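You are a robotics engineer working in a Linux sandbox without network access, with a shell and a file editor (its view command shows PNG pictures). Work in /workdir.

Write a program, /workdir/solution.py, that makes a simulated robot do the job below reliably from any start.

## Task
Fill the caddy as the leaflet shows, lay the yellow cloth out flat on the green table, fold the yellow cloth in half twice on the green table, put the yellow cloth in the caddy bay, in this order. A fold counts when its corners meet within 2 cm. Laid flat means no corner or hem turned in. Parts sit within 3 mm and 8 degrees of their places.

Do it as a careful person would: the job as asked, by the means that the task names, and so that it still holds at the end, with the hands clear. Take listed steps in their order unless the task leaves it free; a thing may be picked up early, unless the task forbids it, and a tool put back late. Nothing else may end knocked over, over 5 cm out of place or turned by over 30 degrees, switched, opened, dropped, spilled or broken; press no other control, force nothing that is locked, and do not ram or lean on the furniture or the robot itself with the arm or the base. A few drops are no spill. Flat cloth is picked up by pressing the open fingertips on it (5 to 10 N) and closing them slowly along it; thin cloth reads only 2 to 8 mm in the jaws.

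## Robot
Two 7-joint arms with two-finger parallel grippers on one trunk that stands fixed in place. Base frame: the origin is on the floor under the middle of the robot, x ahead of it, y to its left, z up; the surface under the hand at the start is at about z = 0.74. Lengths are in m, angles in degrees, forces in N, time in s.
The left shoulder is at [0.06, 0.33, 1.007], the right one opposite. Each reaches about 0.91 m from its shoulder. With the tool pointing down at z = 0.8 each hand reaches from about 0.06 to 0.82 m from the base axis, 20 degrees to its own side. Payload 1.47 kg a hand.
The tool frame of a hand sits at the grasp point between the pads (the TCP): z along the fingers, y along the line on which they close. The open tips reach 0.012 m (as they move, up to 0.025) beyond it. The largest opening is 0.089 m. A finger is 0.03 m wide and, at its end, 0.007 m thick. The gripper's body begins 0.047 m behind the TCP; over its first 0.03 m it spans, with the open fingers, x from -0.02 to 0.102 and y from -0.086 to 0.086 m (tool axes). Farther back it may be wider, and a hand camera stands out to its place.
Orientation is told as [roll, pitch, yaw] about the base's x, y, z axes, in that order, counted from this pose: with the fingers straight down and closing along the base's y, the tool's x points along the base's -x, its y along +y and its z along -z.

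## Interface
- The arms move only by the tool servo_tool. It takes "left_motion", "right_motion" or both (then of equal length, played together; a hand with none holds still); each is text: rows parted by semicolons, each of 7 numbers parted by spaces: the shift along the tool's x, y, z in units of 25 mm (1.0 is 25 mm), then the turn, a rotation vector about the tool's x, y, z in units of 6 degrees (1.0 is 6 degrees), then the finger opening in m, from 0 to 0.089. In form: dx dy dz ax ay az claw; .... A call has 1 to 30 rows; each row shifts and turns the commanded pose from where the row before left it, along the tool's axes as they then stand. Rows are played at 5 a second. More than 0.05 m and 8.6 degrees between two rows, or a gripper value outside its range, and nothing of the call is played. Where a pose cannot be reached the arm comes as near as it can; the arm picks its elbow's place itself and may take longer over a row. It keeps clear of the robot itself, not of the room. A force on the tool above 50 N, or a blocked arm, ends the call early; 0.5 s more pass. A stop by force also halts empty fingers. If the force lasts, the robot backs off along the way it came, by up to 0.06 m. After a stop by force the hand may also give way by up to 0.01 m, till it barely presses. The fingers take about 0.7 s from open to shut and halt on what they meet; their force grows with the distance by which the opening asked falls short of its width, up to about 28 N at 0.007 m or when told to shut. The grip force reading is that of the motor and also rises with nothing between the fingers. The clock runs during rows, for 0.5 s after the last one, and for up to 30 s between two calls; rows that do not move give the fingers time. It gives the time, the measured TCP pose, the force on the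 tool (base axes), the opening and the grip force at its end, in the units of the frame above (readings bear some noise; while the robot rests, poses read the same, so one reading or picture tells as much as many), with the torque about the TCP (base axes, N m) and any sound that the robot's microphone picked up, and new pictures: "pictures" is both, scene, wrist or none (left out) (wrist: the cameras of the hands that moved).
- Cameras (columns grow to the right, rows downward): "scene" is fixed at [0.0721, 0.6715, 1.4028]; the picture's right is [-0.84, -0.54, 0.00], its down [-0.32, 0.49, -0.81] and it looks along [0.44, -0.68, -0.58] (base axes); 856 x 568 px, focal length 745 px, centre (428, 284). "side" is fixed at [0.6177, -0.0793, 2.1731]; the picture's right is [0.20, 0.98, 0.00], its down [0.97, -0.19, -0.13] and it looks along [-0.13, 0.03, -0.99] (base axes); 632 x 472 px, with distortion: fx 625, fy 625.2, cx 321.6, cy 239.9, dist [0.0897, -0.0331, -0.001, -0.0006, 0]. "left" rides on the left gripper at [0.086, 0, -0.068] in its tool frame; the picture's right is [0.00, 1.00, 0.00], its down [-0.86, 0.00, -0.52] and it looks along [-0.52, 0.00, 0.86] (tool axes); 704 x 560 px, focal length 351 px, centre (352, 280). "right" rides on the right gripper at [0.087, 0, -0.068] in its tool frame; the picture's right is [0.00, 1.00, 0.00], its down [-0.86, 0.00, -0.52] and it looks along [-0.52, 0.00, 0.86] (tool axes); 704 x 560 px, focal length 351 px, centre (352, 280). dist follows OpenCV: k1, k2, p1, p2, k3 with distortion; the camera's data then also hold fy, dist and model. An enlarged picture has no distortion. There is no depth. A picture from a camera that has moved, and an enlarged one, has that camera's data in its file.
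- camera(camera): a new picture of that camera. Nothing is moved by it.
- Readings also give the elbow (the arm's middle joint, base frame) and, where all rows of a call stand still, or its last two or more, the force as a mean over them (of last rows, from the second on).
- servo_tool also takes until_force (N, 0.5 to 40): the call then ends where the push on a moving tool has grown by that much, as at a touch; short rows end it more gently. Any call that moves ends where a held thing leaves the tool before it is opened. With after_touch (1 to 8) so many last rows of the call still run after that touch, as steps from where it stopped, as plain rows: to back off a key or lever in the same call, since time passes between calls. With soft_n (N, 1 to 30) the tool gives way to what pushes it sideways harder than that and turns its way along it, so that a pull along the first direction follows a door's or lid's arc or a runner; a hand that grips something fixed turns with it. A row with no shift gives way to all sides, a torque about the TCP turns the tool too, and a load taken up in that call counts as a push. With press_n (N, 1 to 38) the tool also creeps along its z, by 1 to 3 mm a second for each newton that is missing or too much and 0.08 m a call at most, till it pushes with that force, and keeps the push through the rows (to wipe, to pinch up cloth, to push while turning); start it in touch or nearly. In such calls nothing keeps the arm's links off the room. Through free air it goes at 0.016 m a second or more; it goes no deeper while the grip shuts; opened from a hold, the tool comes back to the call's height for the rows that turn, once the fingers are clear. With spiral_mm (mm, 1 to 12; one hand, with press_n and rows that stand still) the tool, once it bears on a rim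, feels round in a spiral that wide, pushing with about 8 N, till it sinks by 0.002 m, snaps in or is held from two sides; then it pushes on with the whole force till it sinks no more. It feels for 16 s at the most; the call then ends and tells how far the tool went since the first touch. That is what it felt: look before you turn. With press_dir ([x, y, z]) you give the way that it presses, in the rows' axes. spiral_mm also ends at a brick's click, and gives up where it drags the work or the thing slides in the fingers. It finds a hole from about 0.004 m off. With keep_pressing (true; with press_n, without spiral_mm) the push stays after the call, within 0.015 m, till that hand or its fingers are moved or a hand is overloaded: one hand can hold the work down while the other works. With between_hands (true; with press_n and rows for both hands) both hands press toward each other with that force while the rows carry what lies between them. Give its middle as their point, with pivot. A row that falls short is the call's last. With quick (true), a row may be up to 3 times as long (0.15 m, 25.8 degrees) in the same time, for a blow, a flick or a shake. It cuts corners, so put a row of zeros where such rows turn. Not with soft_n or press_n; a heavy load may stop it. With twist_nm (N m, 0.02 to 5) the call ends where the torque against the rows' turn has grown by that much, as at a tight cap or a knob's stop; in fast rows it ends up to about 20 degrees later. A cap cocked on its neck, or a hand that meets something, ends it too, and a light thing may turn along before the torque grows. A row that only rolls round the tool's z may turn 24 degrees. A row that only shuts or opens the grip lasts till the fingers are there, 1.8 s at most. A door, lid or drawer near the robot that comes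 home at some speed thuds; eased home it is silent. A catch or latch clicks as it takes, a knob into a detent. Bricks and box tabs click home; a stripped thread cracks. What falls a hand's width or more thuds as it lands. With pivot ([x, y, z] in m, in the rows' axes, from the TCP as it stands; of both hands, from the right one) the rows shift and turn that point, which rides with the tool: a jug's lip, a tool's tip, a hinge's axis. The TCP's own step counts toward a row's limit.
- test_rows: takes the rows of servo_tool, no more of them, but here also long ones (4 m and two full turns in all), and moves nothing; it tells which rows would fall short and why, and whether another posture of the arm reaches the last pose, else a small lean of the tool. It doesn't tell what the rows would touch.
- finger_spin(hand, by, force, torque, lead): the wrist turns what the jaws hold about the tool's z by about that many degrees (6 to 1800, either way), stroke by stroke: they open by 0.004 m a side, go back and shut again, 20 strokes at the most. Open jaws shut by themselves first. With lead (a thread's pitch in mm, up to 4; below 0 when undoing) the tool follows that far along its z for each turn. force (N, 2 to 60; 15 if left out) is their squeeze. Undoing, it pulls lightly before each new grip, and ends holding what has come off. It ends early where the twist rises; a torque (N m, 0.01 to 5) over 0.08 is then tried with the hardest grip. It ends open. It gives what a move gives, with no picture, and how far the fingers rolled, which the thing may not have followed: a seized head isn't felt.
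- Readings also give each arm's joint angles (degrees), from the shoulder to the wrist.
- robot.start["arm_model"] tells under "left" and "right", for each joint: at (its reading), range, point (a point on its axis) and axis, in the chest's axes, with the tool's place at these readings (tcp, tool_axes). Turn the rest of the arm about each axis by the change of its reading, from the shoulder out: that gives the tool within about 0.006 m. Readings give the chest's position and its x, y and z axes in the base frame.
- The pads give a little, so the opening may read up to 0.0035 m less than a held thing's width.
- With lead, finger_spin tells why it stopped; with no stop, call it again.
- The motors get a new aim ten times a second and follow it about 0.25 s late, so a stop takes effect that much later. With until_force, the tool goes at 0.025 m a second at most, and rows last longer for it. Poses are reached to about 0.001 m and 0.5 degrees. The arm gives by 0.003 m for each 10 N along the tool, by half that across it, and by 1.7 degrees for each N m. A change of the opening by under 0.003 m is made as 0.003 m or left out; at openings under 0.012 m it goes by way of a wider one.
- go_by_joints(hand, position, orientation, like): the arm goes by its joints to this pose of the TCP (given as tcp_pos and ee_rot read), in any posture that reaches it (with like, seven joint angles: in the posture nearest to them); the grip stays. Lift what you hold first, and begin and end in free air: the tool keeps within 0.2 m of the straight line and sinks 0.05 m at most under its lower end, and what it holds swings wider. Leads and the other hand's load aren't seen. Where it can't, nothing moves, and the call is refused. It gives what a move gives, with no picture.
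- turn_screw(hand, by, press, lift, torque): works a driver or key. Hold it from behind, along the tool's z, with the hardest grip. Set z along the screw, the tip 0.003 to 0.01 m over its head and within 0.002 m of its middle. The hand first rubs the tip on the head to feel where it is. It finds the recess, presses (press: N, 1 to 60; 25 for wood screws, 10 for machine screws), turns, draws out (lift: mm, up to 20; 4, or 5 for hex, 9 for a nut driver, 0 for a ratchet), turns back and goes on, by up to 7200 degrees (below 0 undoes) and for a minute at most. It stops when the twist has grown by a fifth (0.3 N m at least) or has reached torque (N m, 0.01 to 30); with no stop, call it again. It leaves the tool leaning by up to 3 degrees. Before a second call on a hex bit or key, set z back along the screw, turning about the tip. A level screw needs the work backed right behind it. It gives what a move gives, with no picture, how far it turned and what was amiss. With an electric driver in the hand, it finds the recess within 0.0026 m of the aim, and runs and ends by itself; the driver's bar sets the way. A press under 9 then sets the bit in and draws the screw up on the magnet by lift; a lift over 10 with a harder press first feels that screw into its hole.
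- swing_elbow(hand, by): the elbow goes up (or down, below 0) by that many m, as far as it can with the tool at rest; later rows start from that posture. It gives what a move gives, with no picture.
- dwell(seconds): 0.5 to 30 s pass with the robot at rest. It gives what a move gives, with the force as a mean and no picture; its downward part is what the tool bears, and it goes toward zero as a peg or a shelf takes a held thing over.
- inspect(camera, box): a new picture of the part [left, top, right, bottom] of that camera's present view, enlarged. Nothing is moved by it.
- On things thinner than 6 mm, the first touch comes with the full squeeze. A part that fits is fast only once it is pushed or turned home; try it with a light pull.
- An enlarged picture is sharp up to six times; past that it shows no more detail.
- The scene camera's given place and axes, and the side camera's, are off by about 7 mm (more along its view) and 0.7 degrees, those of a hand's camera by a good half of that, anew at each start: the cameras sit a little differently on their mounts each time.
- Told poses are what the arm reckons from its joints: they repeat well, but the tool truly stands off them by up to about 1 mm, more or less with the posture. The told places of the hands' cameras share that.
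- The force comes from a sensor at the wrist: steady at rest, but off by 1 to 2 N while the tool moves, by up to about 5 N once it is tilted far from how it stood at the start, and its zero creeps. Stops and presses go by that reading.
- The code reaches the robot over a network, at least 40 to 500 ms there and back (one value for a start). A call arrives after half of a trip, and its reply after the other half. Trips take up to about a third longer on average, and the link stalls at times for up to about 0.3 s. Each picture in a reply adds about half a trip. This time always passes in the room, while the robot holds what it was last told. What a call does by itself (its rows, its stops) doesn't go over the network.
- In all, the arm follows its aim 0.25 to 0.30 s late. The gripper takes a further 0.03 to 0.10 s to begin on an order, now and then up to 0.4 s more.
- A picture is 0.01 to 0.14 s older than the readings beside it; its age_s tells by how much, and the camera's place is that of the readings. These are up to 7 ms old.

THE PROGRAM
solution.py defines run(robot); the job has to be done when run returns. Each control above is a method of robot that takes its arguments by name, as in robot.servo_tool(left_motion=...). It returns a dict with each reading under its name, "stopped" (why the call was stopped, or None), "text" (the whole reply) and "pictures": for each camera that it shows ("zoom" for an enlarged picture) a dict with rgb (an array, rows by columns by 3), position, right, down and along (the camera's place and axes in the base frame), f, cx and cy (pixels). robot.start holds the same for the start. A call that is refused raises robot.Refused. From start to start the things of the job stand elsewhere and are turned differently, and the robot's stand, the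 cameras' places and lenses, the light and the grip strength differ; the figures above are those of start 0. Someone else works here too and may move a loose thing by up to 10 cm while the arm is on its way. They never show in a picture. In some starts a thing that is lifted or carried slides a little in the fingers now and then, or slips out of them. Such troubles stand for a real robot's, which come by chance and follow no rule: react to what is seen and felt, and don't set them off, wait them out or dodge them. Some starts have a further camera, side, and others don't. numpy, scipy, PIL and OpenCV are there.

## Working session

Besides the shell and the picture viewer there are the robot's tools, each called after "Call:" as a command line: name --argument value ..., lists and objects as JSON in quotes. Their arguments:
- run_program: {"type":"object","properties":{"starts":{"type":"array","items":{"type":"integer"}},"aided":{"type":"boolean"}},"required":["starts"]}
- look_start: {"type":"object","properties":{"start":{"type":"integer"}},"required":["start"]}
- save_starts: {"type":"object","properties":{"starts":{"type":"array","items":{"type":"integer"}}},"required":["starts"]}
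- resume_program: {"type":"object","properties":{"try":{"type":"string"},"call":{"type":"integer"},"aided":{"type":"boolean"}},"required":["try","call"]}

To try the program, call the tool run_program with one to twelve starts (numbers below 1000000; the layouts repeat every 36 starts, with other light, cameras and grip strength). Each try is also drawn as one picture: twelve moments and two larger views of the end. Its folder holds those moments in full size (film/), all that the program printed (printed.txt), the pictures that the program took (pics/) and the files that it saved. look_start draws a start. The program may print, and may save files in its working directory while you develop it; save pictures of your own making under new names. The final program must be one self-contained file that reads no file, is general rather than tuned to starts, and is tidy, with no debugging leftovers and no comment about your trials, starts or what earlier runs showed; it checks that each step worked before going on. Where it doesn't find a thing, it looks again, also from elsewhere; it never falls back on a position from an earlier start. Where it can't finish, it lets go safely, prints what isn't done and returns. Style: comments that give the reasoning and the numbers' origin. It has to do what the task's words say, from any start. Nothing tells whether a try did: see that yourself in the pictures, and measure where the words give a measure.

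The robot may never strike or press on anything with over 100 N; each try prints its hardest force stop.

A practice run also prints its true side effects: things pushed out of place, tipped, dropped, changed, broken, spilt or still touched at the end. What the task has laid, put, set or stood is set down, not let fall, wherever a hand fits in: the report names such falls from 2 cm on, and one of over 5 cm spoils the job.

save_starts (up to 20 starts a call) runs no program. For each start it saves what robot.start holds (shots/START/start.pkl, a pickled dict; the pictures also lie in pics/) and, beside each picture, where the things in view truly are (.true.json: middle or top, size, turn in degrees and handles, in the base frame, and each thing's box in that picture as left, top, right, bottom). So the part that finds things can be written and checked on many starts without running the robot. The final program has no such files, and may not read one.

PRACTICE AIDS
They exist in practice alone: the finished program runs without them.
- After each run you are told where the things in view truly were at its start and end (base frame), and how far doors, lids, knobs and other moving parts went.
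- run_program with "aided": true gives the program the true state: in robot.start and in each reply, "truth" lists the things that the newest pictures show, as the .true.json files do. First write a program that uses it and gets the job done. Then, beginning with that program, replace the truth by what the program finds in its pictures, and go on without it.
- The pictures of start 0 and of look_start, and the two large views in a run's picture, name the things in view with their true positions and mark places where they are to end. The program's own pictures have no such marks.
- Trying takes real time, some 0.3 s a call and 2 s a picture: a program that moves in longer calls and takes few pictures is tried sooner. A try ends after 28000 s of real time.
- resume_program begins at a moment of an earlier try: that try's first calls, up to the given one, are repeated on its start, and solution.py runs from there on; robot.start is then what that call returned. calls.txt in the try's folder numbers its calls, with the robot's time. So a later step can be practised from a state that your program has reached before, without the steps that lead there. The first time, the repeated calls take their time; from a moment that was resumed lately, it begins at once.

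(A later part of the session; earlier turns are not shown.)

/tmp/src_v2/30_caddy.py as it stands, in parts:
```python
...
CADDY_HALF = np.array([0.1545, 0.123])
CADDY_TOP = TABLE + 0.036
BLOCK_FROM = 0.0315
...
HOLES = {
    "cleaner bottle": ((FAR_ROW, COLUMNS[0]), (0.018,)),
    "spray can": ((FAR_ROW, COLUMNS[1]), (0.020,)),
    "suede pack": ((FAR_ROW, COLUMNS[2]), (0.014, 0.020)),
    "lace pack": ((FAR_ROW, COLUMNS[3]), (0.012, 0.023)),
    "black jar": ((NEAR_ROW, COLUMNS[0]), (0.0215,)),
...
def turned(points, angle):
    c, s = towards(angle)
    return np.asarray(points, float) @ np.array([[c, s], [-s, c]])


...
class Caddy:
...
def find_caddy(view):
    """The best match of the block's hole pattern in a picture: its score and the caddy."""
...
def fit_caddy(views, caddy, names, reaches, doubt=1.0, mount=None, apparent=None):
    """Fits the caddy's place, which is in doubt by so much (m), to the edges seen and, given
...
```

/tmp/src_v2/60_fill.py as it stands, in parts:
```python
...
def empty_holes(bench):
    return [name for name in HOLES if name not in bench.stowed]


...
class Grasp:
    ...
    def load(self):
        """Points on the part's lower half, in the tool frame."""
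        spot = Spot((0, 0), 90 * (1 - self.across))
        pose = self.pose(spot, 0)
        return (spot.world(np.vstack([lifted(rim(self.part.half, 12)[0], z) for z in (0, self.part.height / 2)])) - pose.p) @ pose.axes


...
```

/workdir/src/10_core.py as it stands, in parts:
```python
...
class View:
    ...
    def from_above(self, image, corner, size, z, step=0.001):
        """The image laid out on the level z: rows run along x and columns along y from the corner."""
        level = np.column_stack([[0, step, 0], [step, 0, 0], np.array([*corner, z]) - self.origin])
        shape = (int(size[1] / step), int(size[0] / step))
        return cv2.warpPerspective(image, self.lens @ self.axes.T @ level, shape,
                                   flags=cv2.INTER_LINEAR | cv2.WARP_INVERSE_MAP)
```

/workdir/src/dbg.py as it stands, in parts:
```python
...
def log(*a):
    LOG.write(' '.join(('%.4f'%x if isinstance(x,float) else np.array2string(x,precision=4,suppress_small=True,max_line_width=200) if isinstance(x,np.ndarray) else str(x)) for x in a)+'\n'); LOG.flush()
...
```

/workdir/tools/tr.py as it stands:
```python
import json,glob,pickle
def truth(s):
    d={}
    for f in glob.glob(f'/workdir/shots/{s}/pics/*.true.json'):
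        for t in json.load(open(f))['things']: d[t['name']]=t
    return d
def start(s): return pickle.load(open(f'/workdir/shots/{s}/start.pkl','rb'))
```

```bash
cd /workdir; python3 - <<'E'
import re,numpy as np
for s in (0,1,14,32,22):
    L=[l for l in open(f'runs/030_start{s}/log.txt') if l.startswith('  C held') or l.startswith('STATE F') or l.startswith('STATE BAY')]
    print('==',s)
    for l in L:
        c=np.array(eval(re.search(r'\[\[.*\]\]',l).group(0))); m=np.median(c,0); m[2]=0.74
        print(l[:10].strip().ljust(9),' '.join('(%4d %4d %2d)'%tuple(np.round(1000*(q-m))) for q in c))
E
python3 - <<'E'
import cv2,glob,numpy as np
R=[]
for s in (0,1,14,32):
    fs=sorted(glob.glob(f'/workdir/runs/030_start{s}/d*.jpg')); k=[i for i,f in enumerate(fs) if 'flat' in f][0]
    fs=[f for f in fs[k+2:] if 'f2' not in f]
    R.append(np.hstack([cv2.resize(cv2.imread(f),(272,212),interpolation=cv2.INTER_AREA) for f in fs[:7]]))
cv2.imwrite('/tmp/a.jpg',np.vstack(R))
E
```

```text
== 0
STATE F1 0 (   0 -147  2) (   1  147  1) (  -8  146 23) (   4 -145 13)
C held [  ( -25 -108 84) (  10   77  1) (   0   75 19) (   0  -75 117)
C held [  (  -8  -48 14) (  10   17  1) (   4   15 18) (  -4  -14 45)
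STATE F2 0 (  -3   -3 19) (   0    1  1) (   0    1  9) (   2   -1 10)
C held [  (   0  -10 15) (   0    1  1) (   0    1  8) (   2   -1  9)
C held [  (   3  -15 21) (   1    0  7) (  -1    0 16) (  -3    2 16)
STATE BAY (   3  -16 21) (   1    0  7) (  -1    0 16) (  -3    2 16)
== 1
STATE F1 0 (   2  142  9) (  -4 -141 23) (   0 -155  5) (   0  141  1)
C held [  (   8   77  9) (  -6  -76 116) ( -23 -106 92) (   6   76  1)
C held [  (  11   17  9) (  -9  -17 47) ( -17  -49 24) (   9   17  1)
STATE F2 0 (   3   -1  3) (   1    3  2) (  -1    2  6) (  -2   -1  1)
STATE F2s (   2   -2  3) (  -1    4  2) (   1    1  5) (  -4   -2  1)
C held [  (   1    1  3) (  -1    7  2) (   4   -6  7) (  -3   -1  1)
C held [  (   1    1  9) (  -1    2  9) (   9  -13 13) (  -2   -1  7)
STATE BAY (   1    1  9) (  -1    3  9) (   9  -14 13) (  -2   -1  7)
== 14
STATE F1 0 (  -6  149 15) (   0  146  4) (   0 -148  3) (   2 -146 14)
C held [  (   2   89 13) (   5   86  3) ( -12  -88 93) (  -3  -86 97)
C held [  (   3   25 10) (   3   22  3) ( -13  -34 23) (  -2  -22 30)
STATE F2 0 (   1    1  4) (   0   -3  1) (  -6   -1 14) (  -1    4  4)
C held [  (   1    2  4) (   0   -2  1) (   4  -16  9) (   0    5  5)
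C held [  (   0    1 11) (  -1   -1  7) (   7  -22 14) (  -2    3 11)
STATE BAY (   0    1 11) (  -1   -1  7) (   7  -22 14) (  -2    3 11)
== 32
STATE F1 0 (   1 -126  2) ( -45  126  1) (  -2  172 10) (   3 -126  4)
C held [  (  -4  -72 89) ( -26   67  1) (  18  113  9) (   3  -67 107)
C held [  (   0  -20 13) ( -34   -7  1) (  10   40  9) (   0    7 45)
STATE F2 0 (   0   -1  5) ( -44  -45  1) (   2    1  2) (   1    5  3)
C held [  (   2   -5  4) ( -50  -38  1) (   1    5  2) (  -1    9  3)
C held [  (   6  -14 14) (  -2   -2 12) (   0    2 14) (   0    4 16)
STATE BAY (   7  -16 14) (  -2   -2 11) (   0    2 14) (  -1    2 16)
== 22
STATE F1 0 (  17 -143 13) ( -17  143  8) ( -17  147  5) (  18 -146  4)
C held [  (  11  -68 97) (  -5   68  8) (  -3   70  4) (   2 -105 82)
C held [  (  -2   -6 22) (   2    7  8) (   4    9  4) ( -31  -56 22)
STATE F2 0 (   0   -5 10) (   1    6  7) (   2    8  3) ( -24  -37 37)
STATE BAY (  -4  -12 16) (   3   12 14) (   5   12 10) ( -15  -46 41)
```

View /tmp/a.jpg

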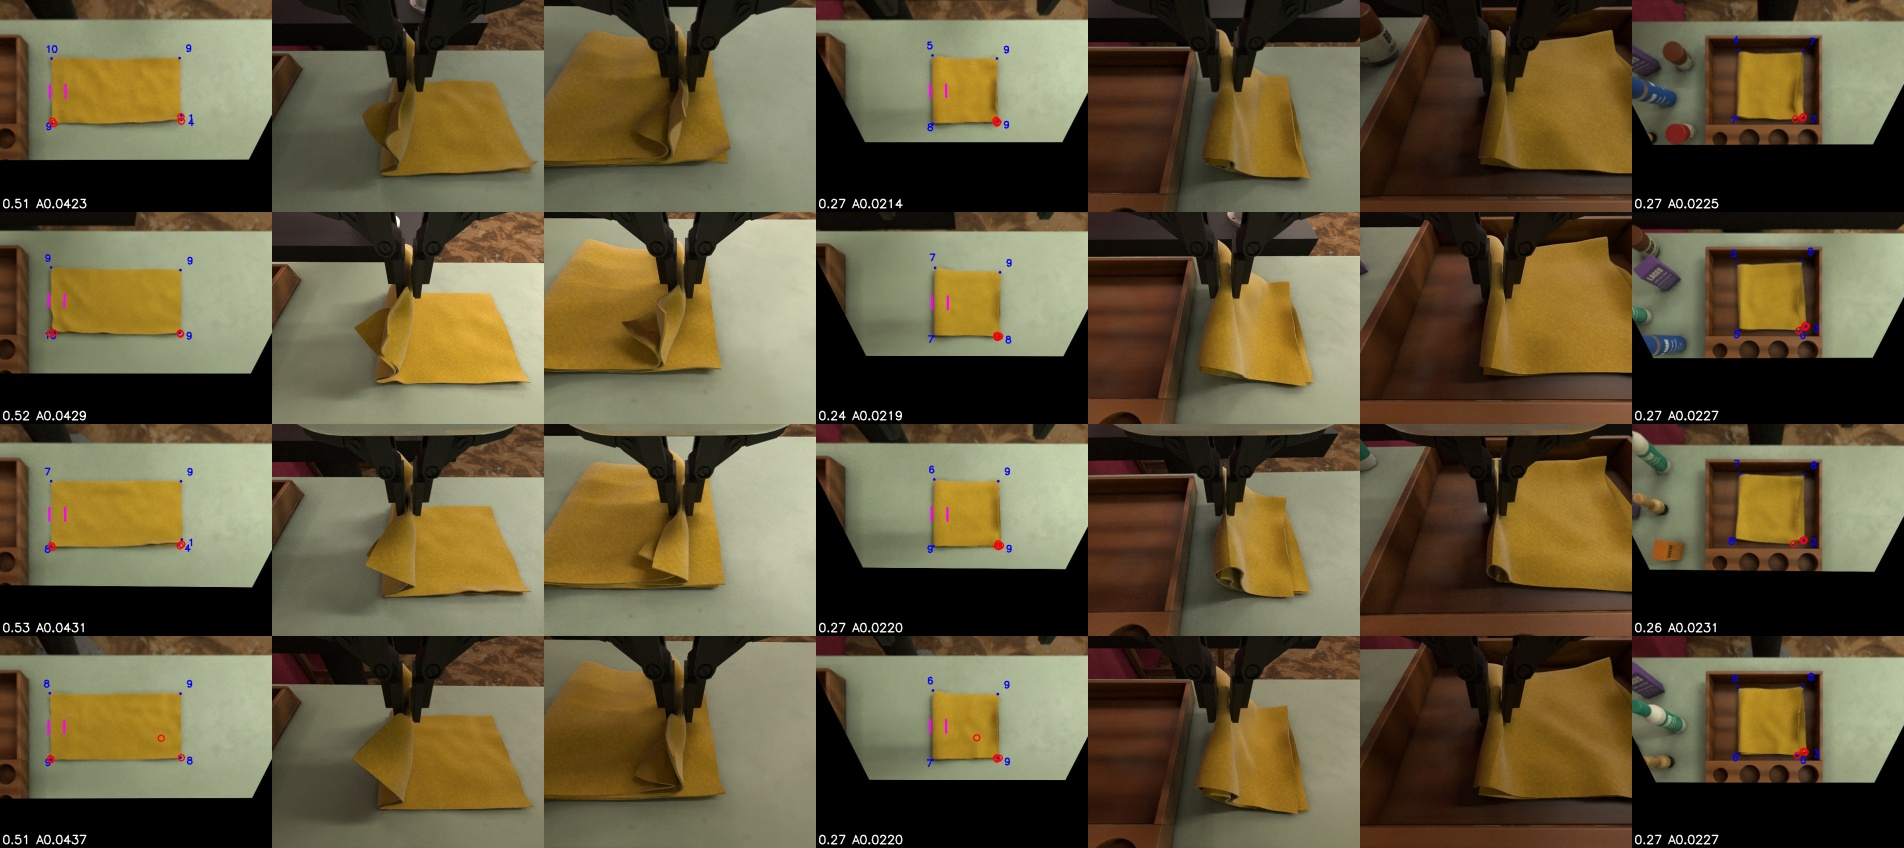

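```bash
cd /workdir; cat > solution.py <<'E'
import time,subprocess
def run(robot):
    a=subprocess.run(['date','+%T'],capture_output=True,text=True).stdout.strip()
    robot.dwell(seconds=6)
    print(a,subprocess.run(['date','+%T'],capture_output=True,text=True).stdout.strip())
E
```

```text
(no output)
```

Call:
resume_program --try "020_start17" --call 146 --aided true

```text
start 17: the program ran to its end; ended at 304 s after 1 calls; force stops 0; side effects: none; picture: runs/033_start17/film.png
truly, at the start (base frame, m): black cream jar middle [0.503, -0.243, 0.765], turned -11.0 degrees; brown cream jar middle [0.422, -0.291, 0.765], turned -36.0 degrees; red cream jar middle [0.591, -0.249, 0.765], turned 25.0 degrees; round dauber middle [0.486, -0.324, 0.775], turned 177.0 degrees; small cleaner bottle middle [0.637, -0.339, 0.796], turned -95.0 degrees; proofing spray can middle [0.567, -0.323, 0.801], turned 97.0 degrees; suede rubber pack middle [0.602, -0.395, 0.77], turned 178.0 degrees; lace pack middle [0.335, -0.319, 0.776], turned 158.0 degrees; yellow cloth middle [0.557, 0.289, 0.76], its own corners [[0.64, 0.321, 0.749], [0.589, 0.251, 0.741], [0.604, 0.214, 0.764], [0.499, 0.407, 0.742]], 21% lying open; green table top [0.62, 0.08, 0.74], turned -90.0 degrees; caddy bay top [0.422, -0.06, 0.746], turned -90.0 degrees; wooden caddy middle [0.48, -0.06, 0.758], turned -90.0 degrees
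truly, at the end (base frame, m): black cream jar middle [0.503, -0.243, 0.765], turned -11.0 degrees; brown cream jar middle [0.422, -0.291, 0.765], turned -36.0 degrees; red cream jar middle [0.591, -0.249, 0.765], turned 25.0 degrees; round dauber middle [0.486, -0.324, 0.775], turned 177.0 degrees; small cleaner bottle middle [0.637, -0.339, 0.796], turned -95.0 degrees; proofing spray can middle [0.567, -0.323, 0.801], turned 97.0 degrees; suede rubber pack middle [0.602, -0.395, 0.77], turned 178.0 degrees; lace pack middle [0.335, -0.319, 0.776], turned 158.0 degrees; yellow cloth middle [0.434, 0.245, 0.743], its own corners [[0.514, 0.101, 0.746], [0.486, 0.396, 0.741], [0.482, 0.399, 0.759], [0.519, 0.111, 0.746]], 51% lying open; green table top [0.62, 0.08, 0.74], turned -90.0 degrees; caddy bay top [0.422, -0.06, 0.746], turned -90.0 degrees; wooden caddy middle [0.48, -0.06, 0.758], turned -90.0 degrees
11:51:44 11:51:50
```

Call:
resume_program --try "020_start17" --call 146 --aided true

```text
start 17: the program ran to its end; ended at 304 s after 1 calls; force stops 0; side effects: none; picture: runs/034_start17/film.png
truly, at the start (base frame, m): black cream jar middle [0.503, -0.243, 0.765], turned -11.0 degrees; brown cream jar middle [0.422, -0.291, 0.765], turned -36.0 degrees; red cream jar middle [0.591, -0.249, 0.765], turned 25.0 degrees; round dauber middle [0.486, -0.324, 0.775], turned 177.0 degrees; small cleaner bottle middle [0.637, -0.339, 0.796], turned -95.0 degrees; proofing spray can middle [0.567, -0.323, 0.801], turned 97.0 degrees; suede rubber pack middle [0.602, -0.395, 0.77], turned 178.0 degrees; lace pack middle [0.335, -0.319, 0.776], turned 158.0 degrees; yellow cloth middle [0.557, 0.289, 0.76], its own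 corners [[0.64, 0.321, 0.749], [0.589, 0.251, 0.741], [0.604, 0.214, 0.764], [0.499, 0.407, 0.742]], 21% lying open; green table top [0.62, 0.08, 0.74], turned -90.0 degrees; caddy bay top [0.422, -0.06, 0.746], turned -90.0 degrees; wooden caddy middle [0.48, -0.06, 0.758], turned -90.0 degrees
truly, at the end (base frame, m): black cream jar middle [0.503, -0.243, 0.765], turned -11.0 degrees; brown cream jar middle [0.422, -0.291, 0.765], turned -36.0 degrees; red cream jar middle [0.591, -0.249, 0.765], turned 25.0 degrees; round dauber middle [0.486, -0.324, 0.775], turned 177.0 degrees; small cleaner bottle middle [0.637, -0.339, 0.796], turned -95.0 degrees; proofing spray can middle [0.567, -0.323, 0.801], turned 97.0 degrees; suede rubber pack middle [0.602, -0.395, 0.77], turned 178.0 degrees; lace pack middle [0.335, -0.319, 0.776], turned 158.0 degrees; yellow cloth middle [0.434, 0.245, 0.743], its own corners [[0.514, 0.101, 0.746], [0.486, 0.396, 0.741], [0.482, 0.399, 0.759], [0.519, 0.111, 0.746]], 51% lying open; green table top [0.62, 0.08, 0.74], turned -90.0 degrees; caddy bay top [0.422, -0.06, 0.746], turned -90.0 degrees; wooden caddy middle [0.48, -0.06, 0.758], turned -90.0 degrees
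11:52:30 11:52:38
```

```bash
cd /workdir; cat src/60_fill.py
```

```text
# ---------------------------------------------------------------- getting to know the table

def empty_holes(bench):
    return [name for name in HOLES if name not in bench.stowed]


def block_middle(bench):
    return lifted(bench.caddy.world(((NEAR_ROW + FAR_ROW) / 2 - 0.01, 0)), CADDY_TOP)


def search_caddy(bench):
    """Finds the caddy roughly: in what the cameras show now, else from above with the right hand."""
    rig = bench.rig
    for y in (None, -0.15, -0.4, 0.05):
        if y is not None:
            rig.go({"right": [rig.pose("right").at(1.08), Pose((0.36, y), 1.1, azimuth("right", (0.36, y)) - 60)]})
        views = [View(rig.robot.camera(camera="scene")["pictures"]["scene"]), rig.look("left"), rig.look("right")]
        # True matches score 0.6 to 0.97 and false ones up to 0.65.
        score, caddy = max((find_caddy(view) for view in views), key=lambda match: match[0])
        if score > 0.72:
            bench.caddy = caddy
            return views
    raise Trouble("the caddy was not found")


def spot_caddy(bench, view):
    """The caddy as one picture shows it, near its known place or elsewhere, and the fit's support."""
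    fits = [fit_caddy([view], guess, empty_holes(bench), (0.009, 0.006, 0.003, 0.0015)) for guess in (bench.caddy, find_caddy(view)[1])]
    return max(fits, key=lambda fit: fit[2])[::2]


def calibrate(bench, hand):
    """The hand cameras sit some millimetres off, and the holes leave one millimetre of play.
    Views of the caddy from two places far apart and from other sides and heights tell the
    camera's error and the caddy's place apart."""
    rig = bench.rig
    side = np.sign(rig.pose(hand).yaw - mid_yaw(hand, rig.pose(hand).p)) or 1
    for _ in range(3):
        middle, views = mid_yaw(hand, block_middle(bench)), []
        for turn, distance, column in ((130, 0.32, 200), (130, 0.32, 500), (40, 0.2, 352), (-50, 0.26, 352)):
            try:
                views.append(bench.look_at(hand, block_middle(bench), distance, middle + side * turn, (column, 180)))
            except Trouble:
                continue
        if len(views) >= 3:
            apparent = [spot_caddy(bench, view)[0] for view in views]
            caddy, mount, support = fit_caddy(views, apparent[-1], HOLES, (0.003, 0.004, 0.0015), mount=rig.mount[hand], apparent=apparent)
            log('CAL',hand,caddy.xy,caddy.angle,caddy.top,mount,support)
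            # A good view brings about 135 agreeing points.
            if support > 100 * len(views):
                bench.caddy, rig.mount[hand] = caddy, mount
                return views
        side = -side
    raise Trouble("the caddy's edges were not seen well")


def note_parts(bench, view, wanted=None):
    """Takes the places of the parts that this picture shows better than they are known, or
    surely; gives how well it shows each."""
    def allowed(xy):
        leaflet = turned(xy - bench.leaflet.xy, -bench.leaflet.angle) if bench.leaflet else (-1, 0)
        return (np.any(np.abs(bench.caddy.local(xy)) > CADDY_HALF) and bench.front < xy[0] < bench.front + 0.68
                and bench.right_end < xy[1] < bench.caddy.xy[1] + 0.3 and (leaflet[0] < 0 or abs(leaflet[1]) > SHEET_HALF)
                and not any(n == name and np.linalg.norm(xy - place) < 0.02 for n, place in bench.mirages))

    shares = {}
    for name in set(PARTS) - bench.stowed:
        known = bench.spots.get(name)
        found = sightings(view, name, allowed) + ([refit(view, name, known)] if known else [])
        shares[name], spot = max(found, key=lambda f: f[0], default=(0, None))
        log('   see',name,'%.2f'%shares[name],spot and err(name,spot)) if name==wanted else 0
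        if shares[name] > LIKELY:
            # What is printed on the leaflet or lies on the floor shifts from one view to the next.
            trust = shares[name] + 0.2 * bool(known and np.linalg.norm(spot.xy - known.xy) < 0.006)
            if trust > min(bench.trust.get(name, 0), SURE):
                if known and np.linalg.norm(spot.xy-known.xy)>0.008: log('   MOVED',name,spot.xy-known.xy,err(name,spot),trust)
                bench.spots[name], bench.trust[name] = spot, trust
    return shares


def survey_parts(bench, names):
    """Looks over the table right of the caddy, from one place after another, till these parts are seen."""
    middle = (bench.right_end + bench.caddy.xy[1] - CADDY_HALF[1]) / 2
    for ahead, aside, distance in ((0.3, 0, 0.38), (0.14, 0, 0.34), (0.42, -0.05, 0.3), (0.3, 0.12, 0.3), (0.15, -0.1, 0.3),
                                   (0.25, 0.3, 0.36), (0.15, 0.5, 0.36)):
        if all(bench.trust.get(name, 0) > (SURE if aside < 0.2 else LIKELY) for name in names):
            break
        target = (bench.front + ahead, middle + aside, TABLE)
        yaw = np.clip(bench.rig.pose("right").yaw, *(mid_yaw("right", target) + np.array([-150, 150])))
        try:
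            note_parts(bench, bench.look_at("right", target, distance, yaw))
        except Trouble:
            continue


def park(bench, hand):
    """Takes a hand out of the other's way, to its own side of the caddy."""
    side = 1 if hand == "left" else -1
    xy = (0.42, side * max(0.3, side * bench.caddy.xy[1] + (0.42 if hand == "left" else 0.12)))
    bench.travel(hand, Pose(xy, 1.06, mid_yaw(hand, xy) - side * 90))


def get_bearings(bench):
    """Finds the caddy, the leaflet and the table's edges, and sets both hand cameras right."""
    rig = bench.rig
    views = search_caddy(bench)[1:]
    bench.leaflet = find_leaflet(views, bench.caddy)
    park(bench, "left")
    views = calibrate(bench, "right")
    bench.leaflet = find_leaflet(views, bench.caddy) or bench.leaflet
    for ahead in (-0.1, 0.0, -0.16):
        view = bench.look_at("right", lifted(bench.caddy.world((ahead, -0.3)), TABLE), 0.36, rig.pose("right").yaw)
        edges = table_edges(view, bench.caddy)
        if edges:
            bench.front, bench.right_end = edges
            log('EDGES',np.array(edges)-bench.caddy.xy,bench.leaflet and (bench.leaflet.xy,bench.leaflet.angle))
            note_parts(bench, view)
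            return
    raise Trouble("the table's edges were not seen")


def track_caddy(bench, view):
    """Follows small shifts of the caddy, as when a part rubs on a rim; False if this picture
    does not show it near its place."""
    caddy, _, support = fit_caddy([view], bench.caddy, empty_holes(bench), (0.005, 0.002), doubt=0.002)
    log('   CADDY',1000*(caddy.xy-SPY.truth['wooden caddy']['centre'][:2]),'held',1000*(bench.caddy.xy-SPY.truth['wooden caddy']['centre'][:2]),'%.1f %.1f'%(caddy.angle,SPY.truth['wooden caddy']['yaw']+90),support)
    if support > 5:
        bench.caddy = caddy
    return support > 5


def find_caddy_again(bench, hand):
    """Looks at the caddy from high above, for it may have been moved."""
    for turn in (0, 70, -70):
        target = lifted(bench.caddy.xy, CADDY_TOP)
        view = bench.look_at(hand, target, 0.36, np.clip(bench.rig.pose(hand).yaw + turn, *(mid_yaw(hand, target) + np.array([-150, 150]))))
        caddy, support = spot_caddy(bench, view)
        log('AGAIN',support,caddy.xy-SPY.truth['wooden caddy']['centre'][:2])
        if support > 8:
            bench.caddy = caddy
            return
    raise Trouble("the caddy was not found again")


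# ---------------------------------------------------------------- filling the caddy

class Grasp:
    """How a part is held: across which of its widths, the bite, the slant of the tool about the
    line of the jaws (it lengthens the reach and keeps the pads upright), and the yaws at which
    it is taken and put in."""

    def __init__(self, part, across, bite, slant):
        self.part, self.across, self.bite, self.slant = part, across, bite, slant
        self.width = part.widths[across]
        self.opening = self.width + 0.012
        self.take_yaw = self.put_yaw = None

    def pose(self, spot, yaw):
        pose = Pose((0, 0), 0, yaw, -self.slant * towards(yaw))
        # The part's axis passes 12 mm behind the tips; the pad's lowest corner makes the bite.
        cos, sin = towards(abs(self.slant))
        height = spot.z + self.part.height - self.bite + 0.012 * cos + 0.015 * sin
        return pose.shifted(lifted(spot.xy, height) - pose.world((0, 0, tip_reach(self.width) - 0.012)))

    def holds(self, rig):
        return rig.asked["right"] == 0 and abs(rig.width("right") - self.width) < 0.005

    def load(self):
        """Points on the part's lower half, in the tool frame."""
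        spot = Spot((0, 0), 90 * (1 - self.across))
        pose = self.pose(spot, 0)
        return (spot.world(np.vstack([lifted(rim(self.part.half, 12)[0], z) for z in (0, self.part.height / 2)])) - pose.p) @ pose.axes


def plan_grasp(bench, name, shunned):
    """The grasp with the most room, both on the table and in the caddy, or None."""
    part, best = PARTS[name], (-np.inf, None)

    def best_yaw(grasp, spot, near, avoid, enough, lift):
        scored, points = [], hand_points(grasp.opening)
        for yaw in yaw_choices("right", spot.xy, spot.angle + 90 * (1 - grasp.across), 180 if part.box else 10):
            pose = grasp.pose(spot, yaw)
            if stretch_of("right", pose.shifted((0, 0, lift))) < ARM - 0.01:
                gap = min(bench.clearance(pose.world(points), name), enough)
                limit = max(0, abs(yaw - mid_yaw("right", spot.xy)) - 150)
                failed = sum(abs(yaw - y) < 25 for y in avoid)
                # In metres of room: 100 degrees of turning cost 1 mm, as do 5 near the joint's end.
                scored.append((gap - 1e-5 * abs(yaw - near) - 2e-4 * limit - 0.01 * (gap < 0.002) - 0.004 * failed, yaw, pose))
        for score, yaw, pose in sorted(scored, key=lambda s: -s[0]):
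            low, high = (bench.posture("right", p) for p in (pose, pose.shifted((0, 0, lift))))
            # The wrist must not pass through its straight position on the way down.
            if low is not None and high is not None and low[5] * high[5] > 60:
                return score, yaw
        return -np.inf, None

    for slant, across, (rank, bite) in product((0, 10, -10, 20, -20, 30, -30, 40, -40), range(len(part.widths)), enumerate(part.bites)):
        cost = 1e-4 * abs(slant) + 0.001 * across + 0.002 * rank
        if 0.015 - cost > best[0]:
            grasp = Grasp(part, across, bite, slant)
            taking, grasp.take_yaw = best_yaw(grasp, bench.spots[name], bench.rig.pose("right").yaw, shunned, 0.01, 0.09)
            if grasp.take_yaw is not None:
                putting, grasp.put_yaw = best_yaw(grasp, bench.seat(name), grasp.take_yaw, shunned, 0.005, 0.06)
                if taking + putting - cost > best[0]:
                    best = (taking + putting - cost, grasp)
    return best[1]


def locate_part(bench, name, shunned):
    """Finds a part and looks at it from straight above, where an error in height does not turn
    into one in place."""
    for _ in range(5):
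        if name not in bench.spots:
            survey_parts(bench, [name])
        if name not in bench.spots:
            bench.mirages.clear()
            raise Trouble("it was not found")
        thought, grasp = bench.spots[name], plan_grasp(bench, name, shunned)
        yaw = grasp.take_yaw if grasp else mid_yaw("right", thought.xy)
        view = bench.look_at("right", lifted(thought.xy, TABLE + PARTS[name].height), 0.17, yaw, (352, 110), grasp.opening if grasp else WIDE)
        bench.trust[name] = 0
        share = note_parts(bench, view, name)[name]
        if share > LIKELY and np.linalg.norm(bench.spots[name].xy - thought.xy) > 0.015:
            continue
        if share > SURE:
            return
        bench.trust[name] = 0
        bench.mirages.append((name, bench.spots.pop(name).xy))
    raise Trouble("it was not seen well")


def grip_part(bench, name, grasp):
    rig, spot = bench.rig, bench.spots[name]
    pose = grasp.pose(spot, grasp.take_yaw)
    bench.travel("right", pose.shifted((0, 0, grasp.bite + 0.02)), grasp.opening)
    # A last look from just above it, since things may be moved while the arm is on its way.
    share, seen = refit(rig.look("right"), name, spot)
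    log('   hover',name,'%.2f'%share,err(name,seen))
    if share < LIKELY or np.linalg.norm(seen.xy - spot.xy) > 0.004:
        raise Trouble("it is not where it was")
    if rig.go({"right": pose}, speed=0.025, until_force=4) or not rig.is_at("right", pose):
        raise Trouble("the fingers did not get down beside it")
    rig.fingers(["right"], [0.0])
    if not grasp.holds(rig):
        raise Trouble("the grip has the wrong width")
    # The first centimetres are taken gently, as they show whether the grip bears it.
    rig.check(rig.go({"right": pose.shifted((0, 0, 0.03))}, speed=0.05))


def insert_part(bench, name, grasp):
    """Carries the held part to its hole and lowers it in."""
    rig, depth = bench.rig, grasp.part.depth
    angle = bench.caddy.angle
    bench.travel("right", grasp.pose(bench.seat(name), grasp.put_yaw).shifted((0, 0, depth + 0.025)), load=grasp.load(), without=name)
    view=rig.look("right"); log('   INHAND',name,inhand(name,grasp,bench),rig.width('right'))
    if not track_caddy(bench, view):
        return False
    if not grasp.holds(rig):
        raise Trouble("it slipped out of the fingers")
    seated = grasp.pose(bench.seat(name), grasp.put_yaw + bench.caddy.angle - angle)
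    rig.go({"right": [seated.shifted((0, 0, depth + 0.015)), seated.shifted((0, 0, -0.002))]}, speed=0.025, until_force=4)
    # On the rim a rounded foot sinks in by up to 3 mm; in the hole, a part that has slid down in
    # the fingers stops the hand up to 7 mm early.
    on_rim = lambda: rig.pose("right").p[2] - seated.p[2] > depth - 0.008
    log('   PUT',name,'short',rig.pose("right").p[2] - seated.p[2])
    if on_rim():
        down = rig.pose("right").axes.T @ (0, 0, -1)
        rig.play({"right": [[0] * 7] * 3}, press_n=6, spiral_mm=4, press_dir=[float(v) for v in down])
        rig.look('right'); log('   SPIRAL',name,rig.pose('right').p-seated.p,inhand(name,grasp,bench))
    if on_rim():
        rig.go({"right": rig.pose("right").shifted((0, 0, 0.025))}, speed=0.05)
        raise Trouble("it did not go into its hole")
    return True


def let_go(bench, grasp):
    rig = bench.rig
    rig.fingers(["right"], [grasp.width + 0.008] * 2)
    rig.go({"right": rig.commanded("right").shifted((0, 0, grasp.bite + 0.03))}, speed=0.12)


def set_back(bench, name, grasp):
    """Stands a held part where it was taken from or, failing that, on what is below it."""
    rig = bench.rig
    try:
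        bench.travel("right", grasp.pose(bench.spots[name], grasp.take_yaw).shifted((0, 0, 0.025)), load=grasp.load(), without=name)
    except Trouble:
        pass
    rig.go({"right": rig.pose("right").at(grasp.pose(bench.spots[name], 0).p[2] - 0.002)}, speed=0.025, until_force=3)


def stow_part(bench, name):
    """Brings one part into its hole, in up to five attempts; gives what went wrong last, or None."""
    rig, shunned = bench.rig, []
    for _ in range(5):
        grasp = None
        try:
            locate_part(bench, name, shunned)
            grasp = plan_grasp(bench, name, shunned)
            if grasp is None:
                raise Trouble("it is out of reach")
            log('PLAN',name,grasp.across,grasp.bite,grasp.slant,grasp.take_yaw,grasp.put_yaw)
            grip_part(bench, name, grasp)
            if not insert_part(bench, name, grasp):
                set_back(bench, name, grasp)
                let_go(bench, grasp)
                find_caddy_again(bench, "right")
                continue
            let_go(bench, grasp)
            bench.stowed.add(name)
            del bench.spots[name]
            share,seen=refit(rig.look('right'),name,bench.seat(name)); log('DONE',name,'%.2f'%share,1000*(seen.xy-bench.seat(name).xy),err(name,bench.seat(name)),SPY.truth[TN[name]]['foot_top_z'],SPY.truth[TN[name]]['tilt'])
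            return None
        except Trouble as trouble:
            problem = trouble
            log('TROUBLE',name,str(trouble),SPY.truth.get(TN[name])); print(name,trouble)
            if grasp:
                shunned.append(grasp.take_yaw)
                if grasp.holds(rig):
                    set_back(bench, name, grasp)
                let_go(bench, grasp)
    return problem


def fill_caddy(bench):
    survey_parts(bench, PARTS)
    log('SURVEY',{n:round(float(t),2) for n,t in bench.trust.items()})
    for step in STEPS:
        for name in step:
            stow_part(bench, name)
```

```bash
cd /workdir; cat src/30_caddy.py
```

```text
# ---------------------------------------------------------------- the caddy

# Measured in rectified pictures, in the caddy's own frame (origin in the middle of its
# outline, x towards the block with the holes): two rows of four holes on a 61.5 mm grid.
CADDY_HALF = np.array([0.1545, 0.123])
CADDY_TOP = TABLE + 0.036
BLOCK_FROM = 0.0315
BAY_MIDDLE, BAY_HALF, BAY_FLOOR = np.array([-0.058, 0.0]), np.array([0.09, 0.116]), TABLE + 0.006
NEAR_ROW, FAR_ROW = 0.06225, 0.12375
COLUMNS = 0.0615 * np.array([1.5, 0.5, -0.5, -1.5])
# The leaflet's view from above. A hole is (middle, half size); one half size is a radius.
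HOLES = {
    "cleaner bottle": ((FAR_ROW, COLUMNS[0]), (0.018,)),
    "spray can": ((FAR_ROW, COLUMNS[1]), (0.020,)),
    "suede pack": ((FAR_ROW, COLUMNS[2]), (0.014, 0.020)),
    "lace pack": ((FAR_ROW, COLUMNS[3]), (0.012, 0.023)),
    "black jar": ((NEAR_ROW, COLUMNS[0]), (0.0215,)),
    "brown jar": ((NEAR_ROW, COLUMNS[1]), (0.0215,)),
    "red jar": ((NEAR_ROW, COLUMNS[2]), (0.0215,)),
    "dauber": ((NEAR_ROW, COLUMNS[3]), (0.0155,)),
}


def turned(points, angle):
    c, s = towards(angle)
    return np.asarray(points, float) @ np.array([[c, s], [-s, c]])


def lifted(points, z):
    points = np.asarray(points, float)
    return np.concatenate([points, np.broadcast_to(z, points.shape[:-1])[..., None]], -1)


def rim(half, count=32):
    """Points round a circle or a rectangle, and their outward normals."""
    if len(half) == 1:
        normals = towards(np.arange(count) * 360 / count).T
        return normals * half[0], normals
    t = np.linspace(-0.75, 0.75, count // 4)
    sides = [np.array(n, float) for n in ((1, 0), (0, 1), (-1, 0), (0, -1))]
    points = np.vstack([(n + np.outer(t, n[::-1])) * half for n in sides])
    return points, np.repeat(sides, len(t), 0)


class Caddy:
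    def __init__(self, xy, angle, top=CADDY_TOP):
        self.xy, self.angle, self.top = np.array(xy, float), float(angle), float(top)

    def world(self, points):
        return self.xy + turned(points, self.angle)

    def local(self, points):
        return turned(np.asarray(points)[..., :2] - self.xy, -self.angle)

    def hole(self, name):
        return self.world(HOLES[name][0])

    def in_bay(self, points):
        """How far inside the bay's walls these points lie."""
        return (BAY_HALF - np.abs(self.local(points) - BAY_MIDDLE)).min(-1)


def find_caddy(view):
    """The best match of the block's hole pattern in a picture: its score and the caddy."""
    step, corner, size = 0.002, np.array([0.15, -0.7]), (0.8, 1.3)
    image = view.image
    # Wood stands out by red over green; in the holes and on the table this is low.
    plan = view.from_above(np.clip(image[..., 0] - image[..., 1], 0, 60), corner, size, CADDY_TOP, step)
    # A fine check pattern keeps blank parts of the plan from matching everything.
    plan += 2 * (np.indices(plan.shape).sum(0) % 2)
    grid = np.stack(np.mgrid[-45:46, -75:76], -1) * step
    middle = np.array([(BLOCK_FROM + CADDY_HALF[0]) / 2, 0])
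    best = (0.0, None)
    for angle in range(-24, 25, 4):
        q = turned(grid, -angle) + middle
        wood = np.all(np.abs(q) < CADDY_HALF, -1) * np.where(q[..., 0] > BLOCK_FROM, 1.0, 0.7)
        for centre, half in HOLES.values():
            d = q - centre
            wood[np.linalg.norm(d, axis=-1) < half[0] if len(half) == 1 else np.all(np.abs(d) < half, -1)] = 0.3
        match = cv2.matchTemplate(plan, cv2.GaussianBlur(wood.astype(np.float32), (0, 0), 0.7), cv2.TM_CCOEFF_NORMED)
        _, score, _, (column, row) = cv2.minMaxLoc(match)
        if score > best[0]:
            best = (score, Caddy(corner + np.array([row + 45, column + 75]) * step - turned(middle, angle), angle))
    return best


def caddy_edges(view, image, caddy, names, reach):
    """Where the caddy's outline and the rims of these holes show, looked for within reach (m)
    of where they should: their points and normals in the caddy's frame, the pixels found, and
    which of them are rims."""
    outline, facing = rim(CADDY_HALF, 96)
    # The top's edge stands against the table only on the sides that face away from the camera.
    away = ((outline - caddy.local(view.origin)) * facing).sum(1) > 0
    points = np.vstack([outline[away]] + [rim(HOLES[n][1])[0] + HOLES[n][0] for n in names])
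    normals = np.vstack([facing[away]] + [rim(HOLES[n][1])[1] for n in names])
    rows = np.arange(len(points))
    is_rim = rows >= away.sum()
    offsets, step = np.linspace(-reach - 0.002, reach + 0.002, 41, retstep=True)
    pixels = view.pixel(lifted(caddy.world(points[:, None] + offsets[:, None] * normals[:, None]), caddy.top))
    red, green = (map_coordinates(image[..., c], [pixels[..., 1], pixels[..., 0]], order=1) for c in (0, 1))
    # Going outwards, a rim brightens from the hole's shade, and the outline turns from red to green.
    rise = gaussian_filter1d(np.where(is_rim[:, None], red, green - red), 0.0005 / step, axis=1, order=1) / step
    at = np.argmax(np.where(np.abs(offsets) <= reach, rise, -np.inf), axis=1)
    before, peak, after = (rise[rows, at + k] for k in (-1, 0, 1))
    warmth, aside = red / (green + 1), int(0.0018 / step)
    inner, outer = warmth[rows, at - aside], warmth[rows, at + aside]
    # Fingers and parts in the way are left out by the colours on both sides.
    good = ((peak > before) & (peak > after) & (red.min(1) > 5)
            & np.where(is_rim, (peak > 40 * red[rows, at]) & (outer > 1.35) & (outer < 2.1) & (inner > 1.15),
                       (inner > 1.25) & (outer < 1.06) & (outer > 0.85)))
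    share = 0.5 * (before - after) / np.minimum(before - 2 * peak + after, -1e-9)
    found = pixels[rows, at] + share[:, None] * (pixels[rows, at + 1] - pixels[rows, at - 1]) / 2
    return points[good], normals[good], found[good], is_rim[good]


def fit_caddy(views, caddy, names, reaches, doubt=1.0, mount=None, apparent=None):
    """Fits the caddy's place, which is in doubt by so much (m), to the edges seen and, given
    a first guess of it and where the caddy seems to be in each view, the camera's mount too.
    Gives the caddy, the mount, and how many edge points agree in the direction that is held
    least well."""
    images = [balanced(view.rgb, 0.7) for view in views]
    x = np.concatenate([caddy.xy, [np.radians(caddy.angle), caddy.top], np.zeros(6) if mount is None else mount])
    first = np.concatenate([x[:3], [CADDY_TOP], np.zeros(6)])
    # How far each unknown may be off: by the task's text, a mount by about 4 mm (more along
    # its view) and 0.4 degrees.
    spread = np.array([doubt, doubt, doubt / 0.15, 0.0005, 0.004, 0.004, 0.010, 0.007, 0.007, 0.007])
    free = np.array([True] * 3 + [mount is not None] * 7)

    def apply(values):
        x[free] = values
        for view in views if mount is not None else ():
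            view.correct(x[4:])
        return Caddy(x[:2], np.degrees(x[2]), x[3])

    def misses(values):
        guess = apply(values)
        found = np.vstack([view.point(e[2], guess.top) for view, e in zip(views, edges)])
        miss = ((guess.local(found) - points) * normals).sum(1)
        # Blur moves every rim the same little way along its normal, which tells nothing of the place.
        return miss - is_rim * (np.median(miss[is_rim]) if is_rim.sum() > 20 else 0)

    def residuals(values):
        # Stray points count for little. All points of a view share the error of the arm's told
        # pose, so together they weigh as much as about six measurements of 0.4 mm.
        miss = misses(values) / 0.0004
        return np.concatenate([miss / (1 + miss ** 2) ** 0.25 * np.sqrt(6 * len(views) / len(miss)), ((x - first) / spread)[free]])

    for reach in reaches:
        caddy = apply(x[free])
        places, apparent = apparent or [caddy] * len(views), None
        edges = [caddy_edges(view, image, place, names, reach) for view, image, place in zip(views, images, places)]
        points, normals, _, is_rim = (np.concatenate(e) for e in zip(*edges))
        if len(points) < 12:
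            return caddy, x[4:], 0
        fit = least_squares(residuals, x[free], x_scale=0.001, max_nfev=40)
        agreeing = normals[np.abs(misses(fit.x)) < 0.0007]
    return apply(fit.x), x[4:].copy(), np.linalg.eigvalsh(agreeing.T @ agreeing)[0]
```

```bash
cd /workdir; grep -H "AGAIN" runs/013_start*/log.txt | cut -c1-90; ls runs/013_start0/pics | tail -4; cat tools/seg.py; sed -n 1,45p src/40_parts.py
```

```text
runs/013_start15/log.txt:AGAIN [np.float64(33.0), np.float64(33.0)] [ 0.0005 -0.0007]
runs/013_start18/log.txt:AGAIN [np.float64(29.0), np.float64(29.0)] [0.0001 0.0002]
runs/013_start2/log.txt:AGAIN [np.float64(32.0), np.float64(0.0)] [ 0.001  -0.0008]
runs/013_start20/log.txt:AGAIN [np.float64(27.0), np.float64(27.0)] [0.0005 0.0005]
runs/013_start23/log.txt:AGAIN [np.float64(33.0), 0] [-0.0009  0.0005]
runs/013_start25/log.txt:AGAIN [np.float64(34.0), np.float64(34.0)] [-0.      0.0001]
runs/013_start28/log.txt:AGAIN [np.float64(29.0), np.float64(0.0)] [-0.     -0.0001]
runs/013_start31/log.txt:AGAIN [np.float64(53.0), np.float64(49.0)] [-0.001   0.0007]
runs/013_start32/log.txt:AGAIN [np.float64(91.0), np.float64(90.0)] [0.0003 0.0001]
runs/013_start32/log.txt:AGAIN [np.float64(29.0), np.float64(30.0)] [ 0.001  -0.0004]
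runs/013_start33/log.txt:AGAIN [np.float64(20.0), 0] [-0.0001 -0.0001]
runs/013_start4/log.txt:AGAIN [np.float64(31.0), np.float64(31.0)] [ 0.0001 -0.0003]
runs/013_start7/log.txt:AGAIN [np.float64(129.0), np.float64(129.0)] [-0.0002 -0.0036]
runs/013_start7/log.txt:AGAIN [np.float64(127.0), np.float64(127.0)] [-0.     -0.0036]
runs/013_start7/log.txt:AGAIN [np.float64(126.95008357161508), np.float64(126.950083571615
runs/013_start7/log.txt:AGAIN [np.float64(127.0), np.float64(127.0)] [-0.0001 -0.0036]
runs/013_start7/log.txt:AGAIN [np.float64(103.0), np.float64(103.0)] [-0.003   0.0014]
runs/013_start7/log.txt:AGAIN [np.float64(50.0), np.float64(50.0)] [-0.0001 -0.0036]
import sys,json,glob,time; sys.path.insert(0,'/workdir/tools')
for f in sorted(glob.glob('/workdir/src/[1-8]*.py')): exec(open(f).read())
from mont import mont
from tr import *
np.set_printoptions(precision=4,suppress=True,linewidth=170)
def load(png,**k):
    p=json.load(open(png[:-4]+'.json')); p['rgb']=cv2.imread(png)[...,::-1].copy(); return View(p,**k)
TN={'black jar':'black cream jar','brown jar':'brown cream jar','red jar':'red cream jar','dauber':'round dauber','cleaner bottle':'small cleaner bottle','spray can':'proofing spray can','suede pack':'suede rubber pack','lace pack':'lace pack'}
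import re
def shots_of(run):
    """[(call number, camera, png, following log lines)]"""
    L=open(f'{run}/log.txt').read().split('\n'); P=[p for p in sorted(glob.glob(f'{run}/pics/*.png'),key=lambda p:int(p.split('/')[-1].split('_')[0])) if '/000_' not in p]
    out=[]
    for i,l in enumerate(L):
        m=re.match(r'\s+#(\d+) \S+ (camera|inspec) camera=(\w+)',l)
        if m:
            j=i+1
            while j<len(L) and not L[j].startswith('  #'): j+=1
            out.append((int(m.group(1)),m.group(3),P[len(out)] if len(out)<len(P) else None,L[i+1:j]))
    return out


# ---------------------------------------------------------------- the parts

class Part:
    """A part's model, measured in enlarged pictures. It stands on its foot, which has the
    given half size (one number is a radius). The piece in its own colour is given as rings
    (height, radius) or is the whole box. The fingers grip it at one of these widths, their
    tips going so far below its top (the deepest bite first); its hole is so deep."""

    def __init__(self, height, half, widths, bites, depth, rings=None):
        self.height, self.half, self.widths, self.bites, self.depth = height, half, widths, bites, depth
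        self.box = rings is None
        if self.box:
            self.shape = np.array([(x * half[0], y * half[1], z) for x in (-1, 1) for y in (-1, 1) for z in (0, height)])
        else:
            self.shape = np.vstack([lifted(rim((r,), 24)[0], z) for z, r in rings])


LID = ((0.032, 0.0205), (0.049, 0.0205), (0.050, 0.0195))
PARTS = {
    "spray can": Part(0.122, (0.019,), (0.038,), (0.054, 0.048), 0.026, ((0.093, 0.018), (0.119, 0.018), (0.122, 0.016))),
    "cleaner bottle": Part(0.112, (0.017,), (0.034,), (0.058, 0.050), 0.026, ((0.092, 0.0105), (0.110, 0.0105), (0.112, 0.0085))),
    "lace pack": Part(0.072, (0.011, 0.022), (0.022, 0.044), (0.034, 0.026, 0.018), 0.026),
    "suede pack": Part(0.060, (0.013, 0.019), (0.026, 0.038), (0.026, 0.020, 0.014), 0.026),
    "red jar": Part(0.050, (0.0205,), (0.041,), (0.024, 0.018), 0.020, LID),
    "brown jar": Part(0.050, (0.0205,), (0.041,), (0.024, 0.018), 0.020, LID),
    "black jar": Part(0.050, (0.0205,), (0.041,), (0.024, 0.018), 0.020, LID),
    "dauber": Part(0.070, (0.0145,), (0.022,), (0.030, 0.022, 0.016), 0.020,
                   ((0.016, 0.0145), (0.030, 0.0145), (0.064, 0.011), (0.068, 0.009), (0.070, 0.005))),
}
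# The leaflet's steps 2 to 5. Within a step the order is free; the hole farthest from the
# right shoulder comes first, so that the hand need not lean over a filled one.
STEPS = (("cleaner bottle", "spray can"), ("suede pack", "lace pack"), ("black jar", "brown jar", "red jar"), ("dauber",))


class Spot:
    """Where a part stands: the middle of its foot, and its turn."""

    def __init__(self, xy, angle=0.0, z=TABLE):
        self.xy, self.angle, self.z = np.array(xy[:2], float), float(angle), float(z)

    def world(self, points):
        return lifted(self.xy + turned(points[:, :2], self.angle), self.z + points[:, 2])
ls: cannot access 'runs/013_start0/pics': No such file or directory
```

```bash
cd /workdir; python3 - <<'E'
import re
s=open('src/30_caddy.py').read()
a=s.index('def find_caddy(view):'); b=s.index('def caddy_edges')
s=s[:a]+'''def find_caddy(view, empty=True):
    """The best match of the caddy in a picture: its score and the caddy. While it is empty, the
    block with its holes tells it best, and later its whole outline."""
    step, corner, size = 0.002, np.array([0.1, -0.7]), (0.85, 1.3)
    image = view.image
    # Wood stands out by red over green; in the holes and on the table this is low.
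    plan = view.from_above(np.clip(image[..., 0] - image[..., 1], 0, 60 if empty else 12), corner, size, CADDY_TOP, step)
    # A fine check pattern keeps blank parts of the plan from matching everything.
    plan += 2 * (np.indices(plan.shape).sum(0) % 2)
    middle, half = (((BLOCK_FROM + CADDY_HALF[0]) / 2, 0), np.array([45, 75])) if empty else ((0, 0), np.array([100, 90]))
    grid = np.stack(np.mgrid[-half[0]:half[0] + 1, -half[1]:half[1] + 1], -1) * step
    best = (0.0, None)
    for angle in range(-24, 25, 4):
        q = turned(grid, -angle) + middle
        wood = np.all(np.abs(q) < CADDY_HALF, -1) * np.where((q[..., 0] > BLOCK_FROM) == empty, 1.0, 0.7)
        for centre, hole in HOLES.values():
            d = q - centre
            wood[np.linalg.norm(d, axis=-1) < hole[0] if len(hole) == 1 else np.all(np.abs(d) < hole, -1)] = 0.3 if empty else 0.7
        match = cv2.matchTemplate(plan, cv2.GaussianBlur(wood.astype(np.float32), (0, 0), 0.7), cv2.TM_CCOEFF_NORMED)
        _, score, _, (column, row) = cv2.minMaxLoc(match)
        if score > best[0]:
            best = (score, Caddy(corner + (half + (row, column)) * step - turned(middle, angle), angle))
    return best


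'''+s[b:]
open('src/30_caddy.py','w').write(s)
s=open('src/60_fill.py').read()
s=s.replace('''    fits = [fit_caddy([view], guess, empty_holes(bench), (0.009, 0.006, 0.003, 0.0015)) for guess in (bench.caddy, find_caddy(view)[1])]
''','''    guesses = [bench.caddy, find_caddy(view)[1]] + ([find_caddy(view, False)[1]] if bench.stowed else [])
    fits = [fit_caddy([view], guess, empty_holes(bench), (0.009, 0.006, 0.003, 0.0015)) for guess in guesses]
''')
open('src/60_fill.py','w').write(s)
E
cat > /tmp/t.py <<'E'
exec(open('/workdir/tools/seg.py').read())
ims=[]
for run in sorted(glob.glob('/workdir/runs/013_start*')):
    P=sorted(glob.glob(run+'/pics/*_right.png'),key=lambda p:int(p.split('/')[-1].split('_')[0]))[-1]
    m=re.search(r'CAL right \[[^]]*\] \S+ \S+ \[([^]]*)\]',open(run+'/log.txt').read()); v=load(P,mount=np.array(m.group(1).split(),float))
    C=np.array(truth(int(run.split('start')[1])%36)['wooden caddy']['centre'][:2])
    sc,c=find_caddy(v,False); f,_,sup=fit_caddy([v],c,[],(0.009,0.006,0.003,0.0015))
    print(run[-7:],'%.2f'%sc,np.round(1000*(c.xy-C)),c.angle,np.round(1000*(f.xy-C),1),round(f.angle,1),round(sup))
E
python3 /tmp/t.py
```

```text
start15 0.87 [ 2. -2.] 0.0 [ 0.5 -0.7] -0.2 33
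start18 0.88 [0. 0.] 0.0 [0.1 0.2] 0.0 29
_start2 0.86 [ 0. -2.] 0.0 [-0.  -0.8] -0.2 32
start20 0.87 [4. 0.] 0.0 [0.5 0.6] -0.0 26
start23 0.88 [0. 0.] 0.0 [-1.   0.5] -0.0 33
start25 0.85 [0. 0.] 0.0 [-1.   0.1] -0.0 34
start28 0.86 [0. 0.] 0.0 [-0.1 -0.1] -0.0 29
start31 0.87 [0. 0.] 0.0 [-0.9  0.7] 0.2 30
start32 0.89 [ 2. -2.] 0.0 [ 0.9 -0.4] -0.1 30
start33 0.84 [2. 0.] 0.0 [-0.1 -0.1] -0.1 21
_start4 0.87 [ 2. -2.] 0.0 [ 0.1 -0.2] -0.1 30
_start7 0.87 [ 0. -4.] 0.0 [-0.1 -3.7] -0.1 32
```

```bash
cd /workdir; python3 - <<'E'
import cv2,glob,numpy as np,re
R=[]
for s in (0,1,5,8,14,19,22,25,30,31,32):
    f=glob.glob(f'runs/030_start{s}/d*flat.jpg')[0]; im=cv2.imread(f)[20:440,90:560].copy(); cv2.putText(im,str(s),(5,30),0,1,(0,0,0),2); R.append(im)
    L=open(f'runs/030_start{s}/log.txt').read().split('\n'); i=[k for k,l in enumerate(L) if l.startswith('STATE F1')][0]; l=[l for l in L[:i] if l.startswith('STATE')][-1]
    c=np.array(eval(re.search(r'\[\[.*\]\]',l).group(0))); print(s,l[6:38],np.round(1000*np.linalg.norm(c-np.roll(c,1,0),axis=1)),np.round(1000*(c[:,2]-.74)))
R.append(R[0]*0)
cv2.imwrite('/tmp/a.jpg',np.vstack([np.hstack(R[i:i+4]) for i in (0,4,8)]))
E
```

```text
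0 0.0841 0.9800 True 0.0071 True s [293. 291. 276. 291.] [ 1. 16. 19.  9.]
1 0.0847 0.9800 True 0.0083 True s [288. 273. 291. 294.] [10. 22.  1. 14.]
5 0.0850 0.9800 True 0.0094 True s [281. 279. 294. 297.] [13. 18.  1.  3.]
8 0.0852 0.9900 True 0.0044 True s [288. 293. 297. 290.] [ 1. 11. 10.  8.]
14 0.0855 1.0000 True 0.0031 True   [293. 288. 292. 294.] [14.  1.  7.  4.]
19 0.0853 0.9900 True 0.0045 True s [294. 292. 292. 293.] [ 7. 10.  1.  9.]
22 0.0843 0.9800 True 0.0061 True s [290. 286. 291. 293.] [11.  1.  1.  5.]
25 0.0834 0.9600 True 0.0064 True s [282. 290. 283. 290.] [ 3. 16.  1. 13.]
30 0.0853 0.9900 True 0.0097 True s [295. 288. 278. 292.] [ 9. 17.  1.  1.]
31 0.0859 0.9900 True 0.0055 True s [282. 294. 293. 296.] [15.  2. 12.  1.]
32 0.0867 1.0000 True 0.0037 True s [298. 285. 283. 297.] [ 1. 24. 13.  1.]
```

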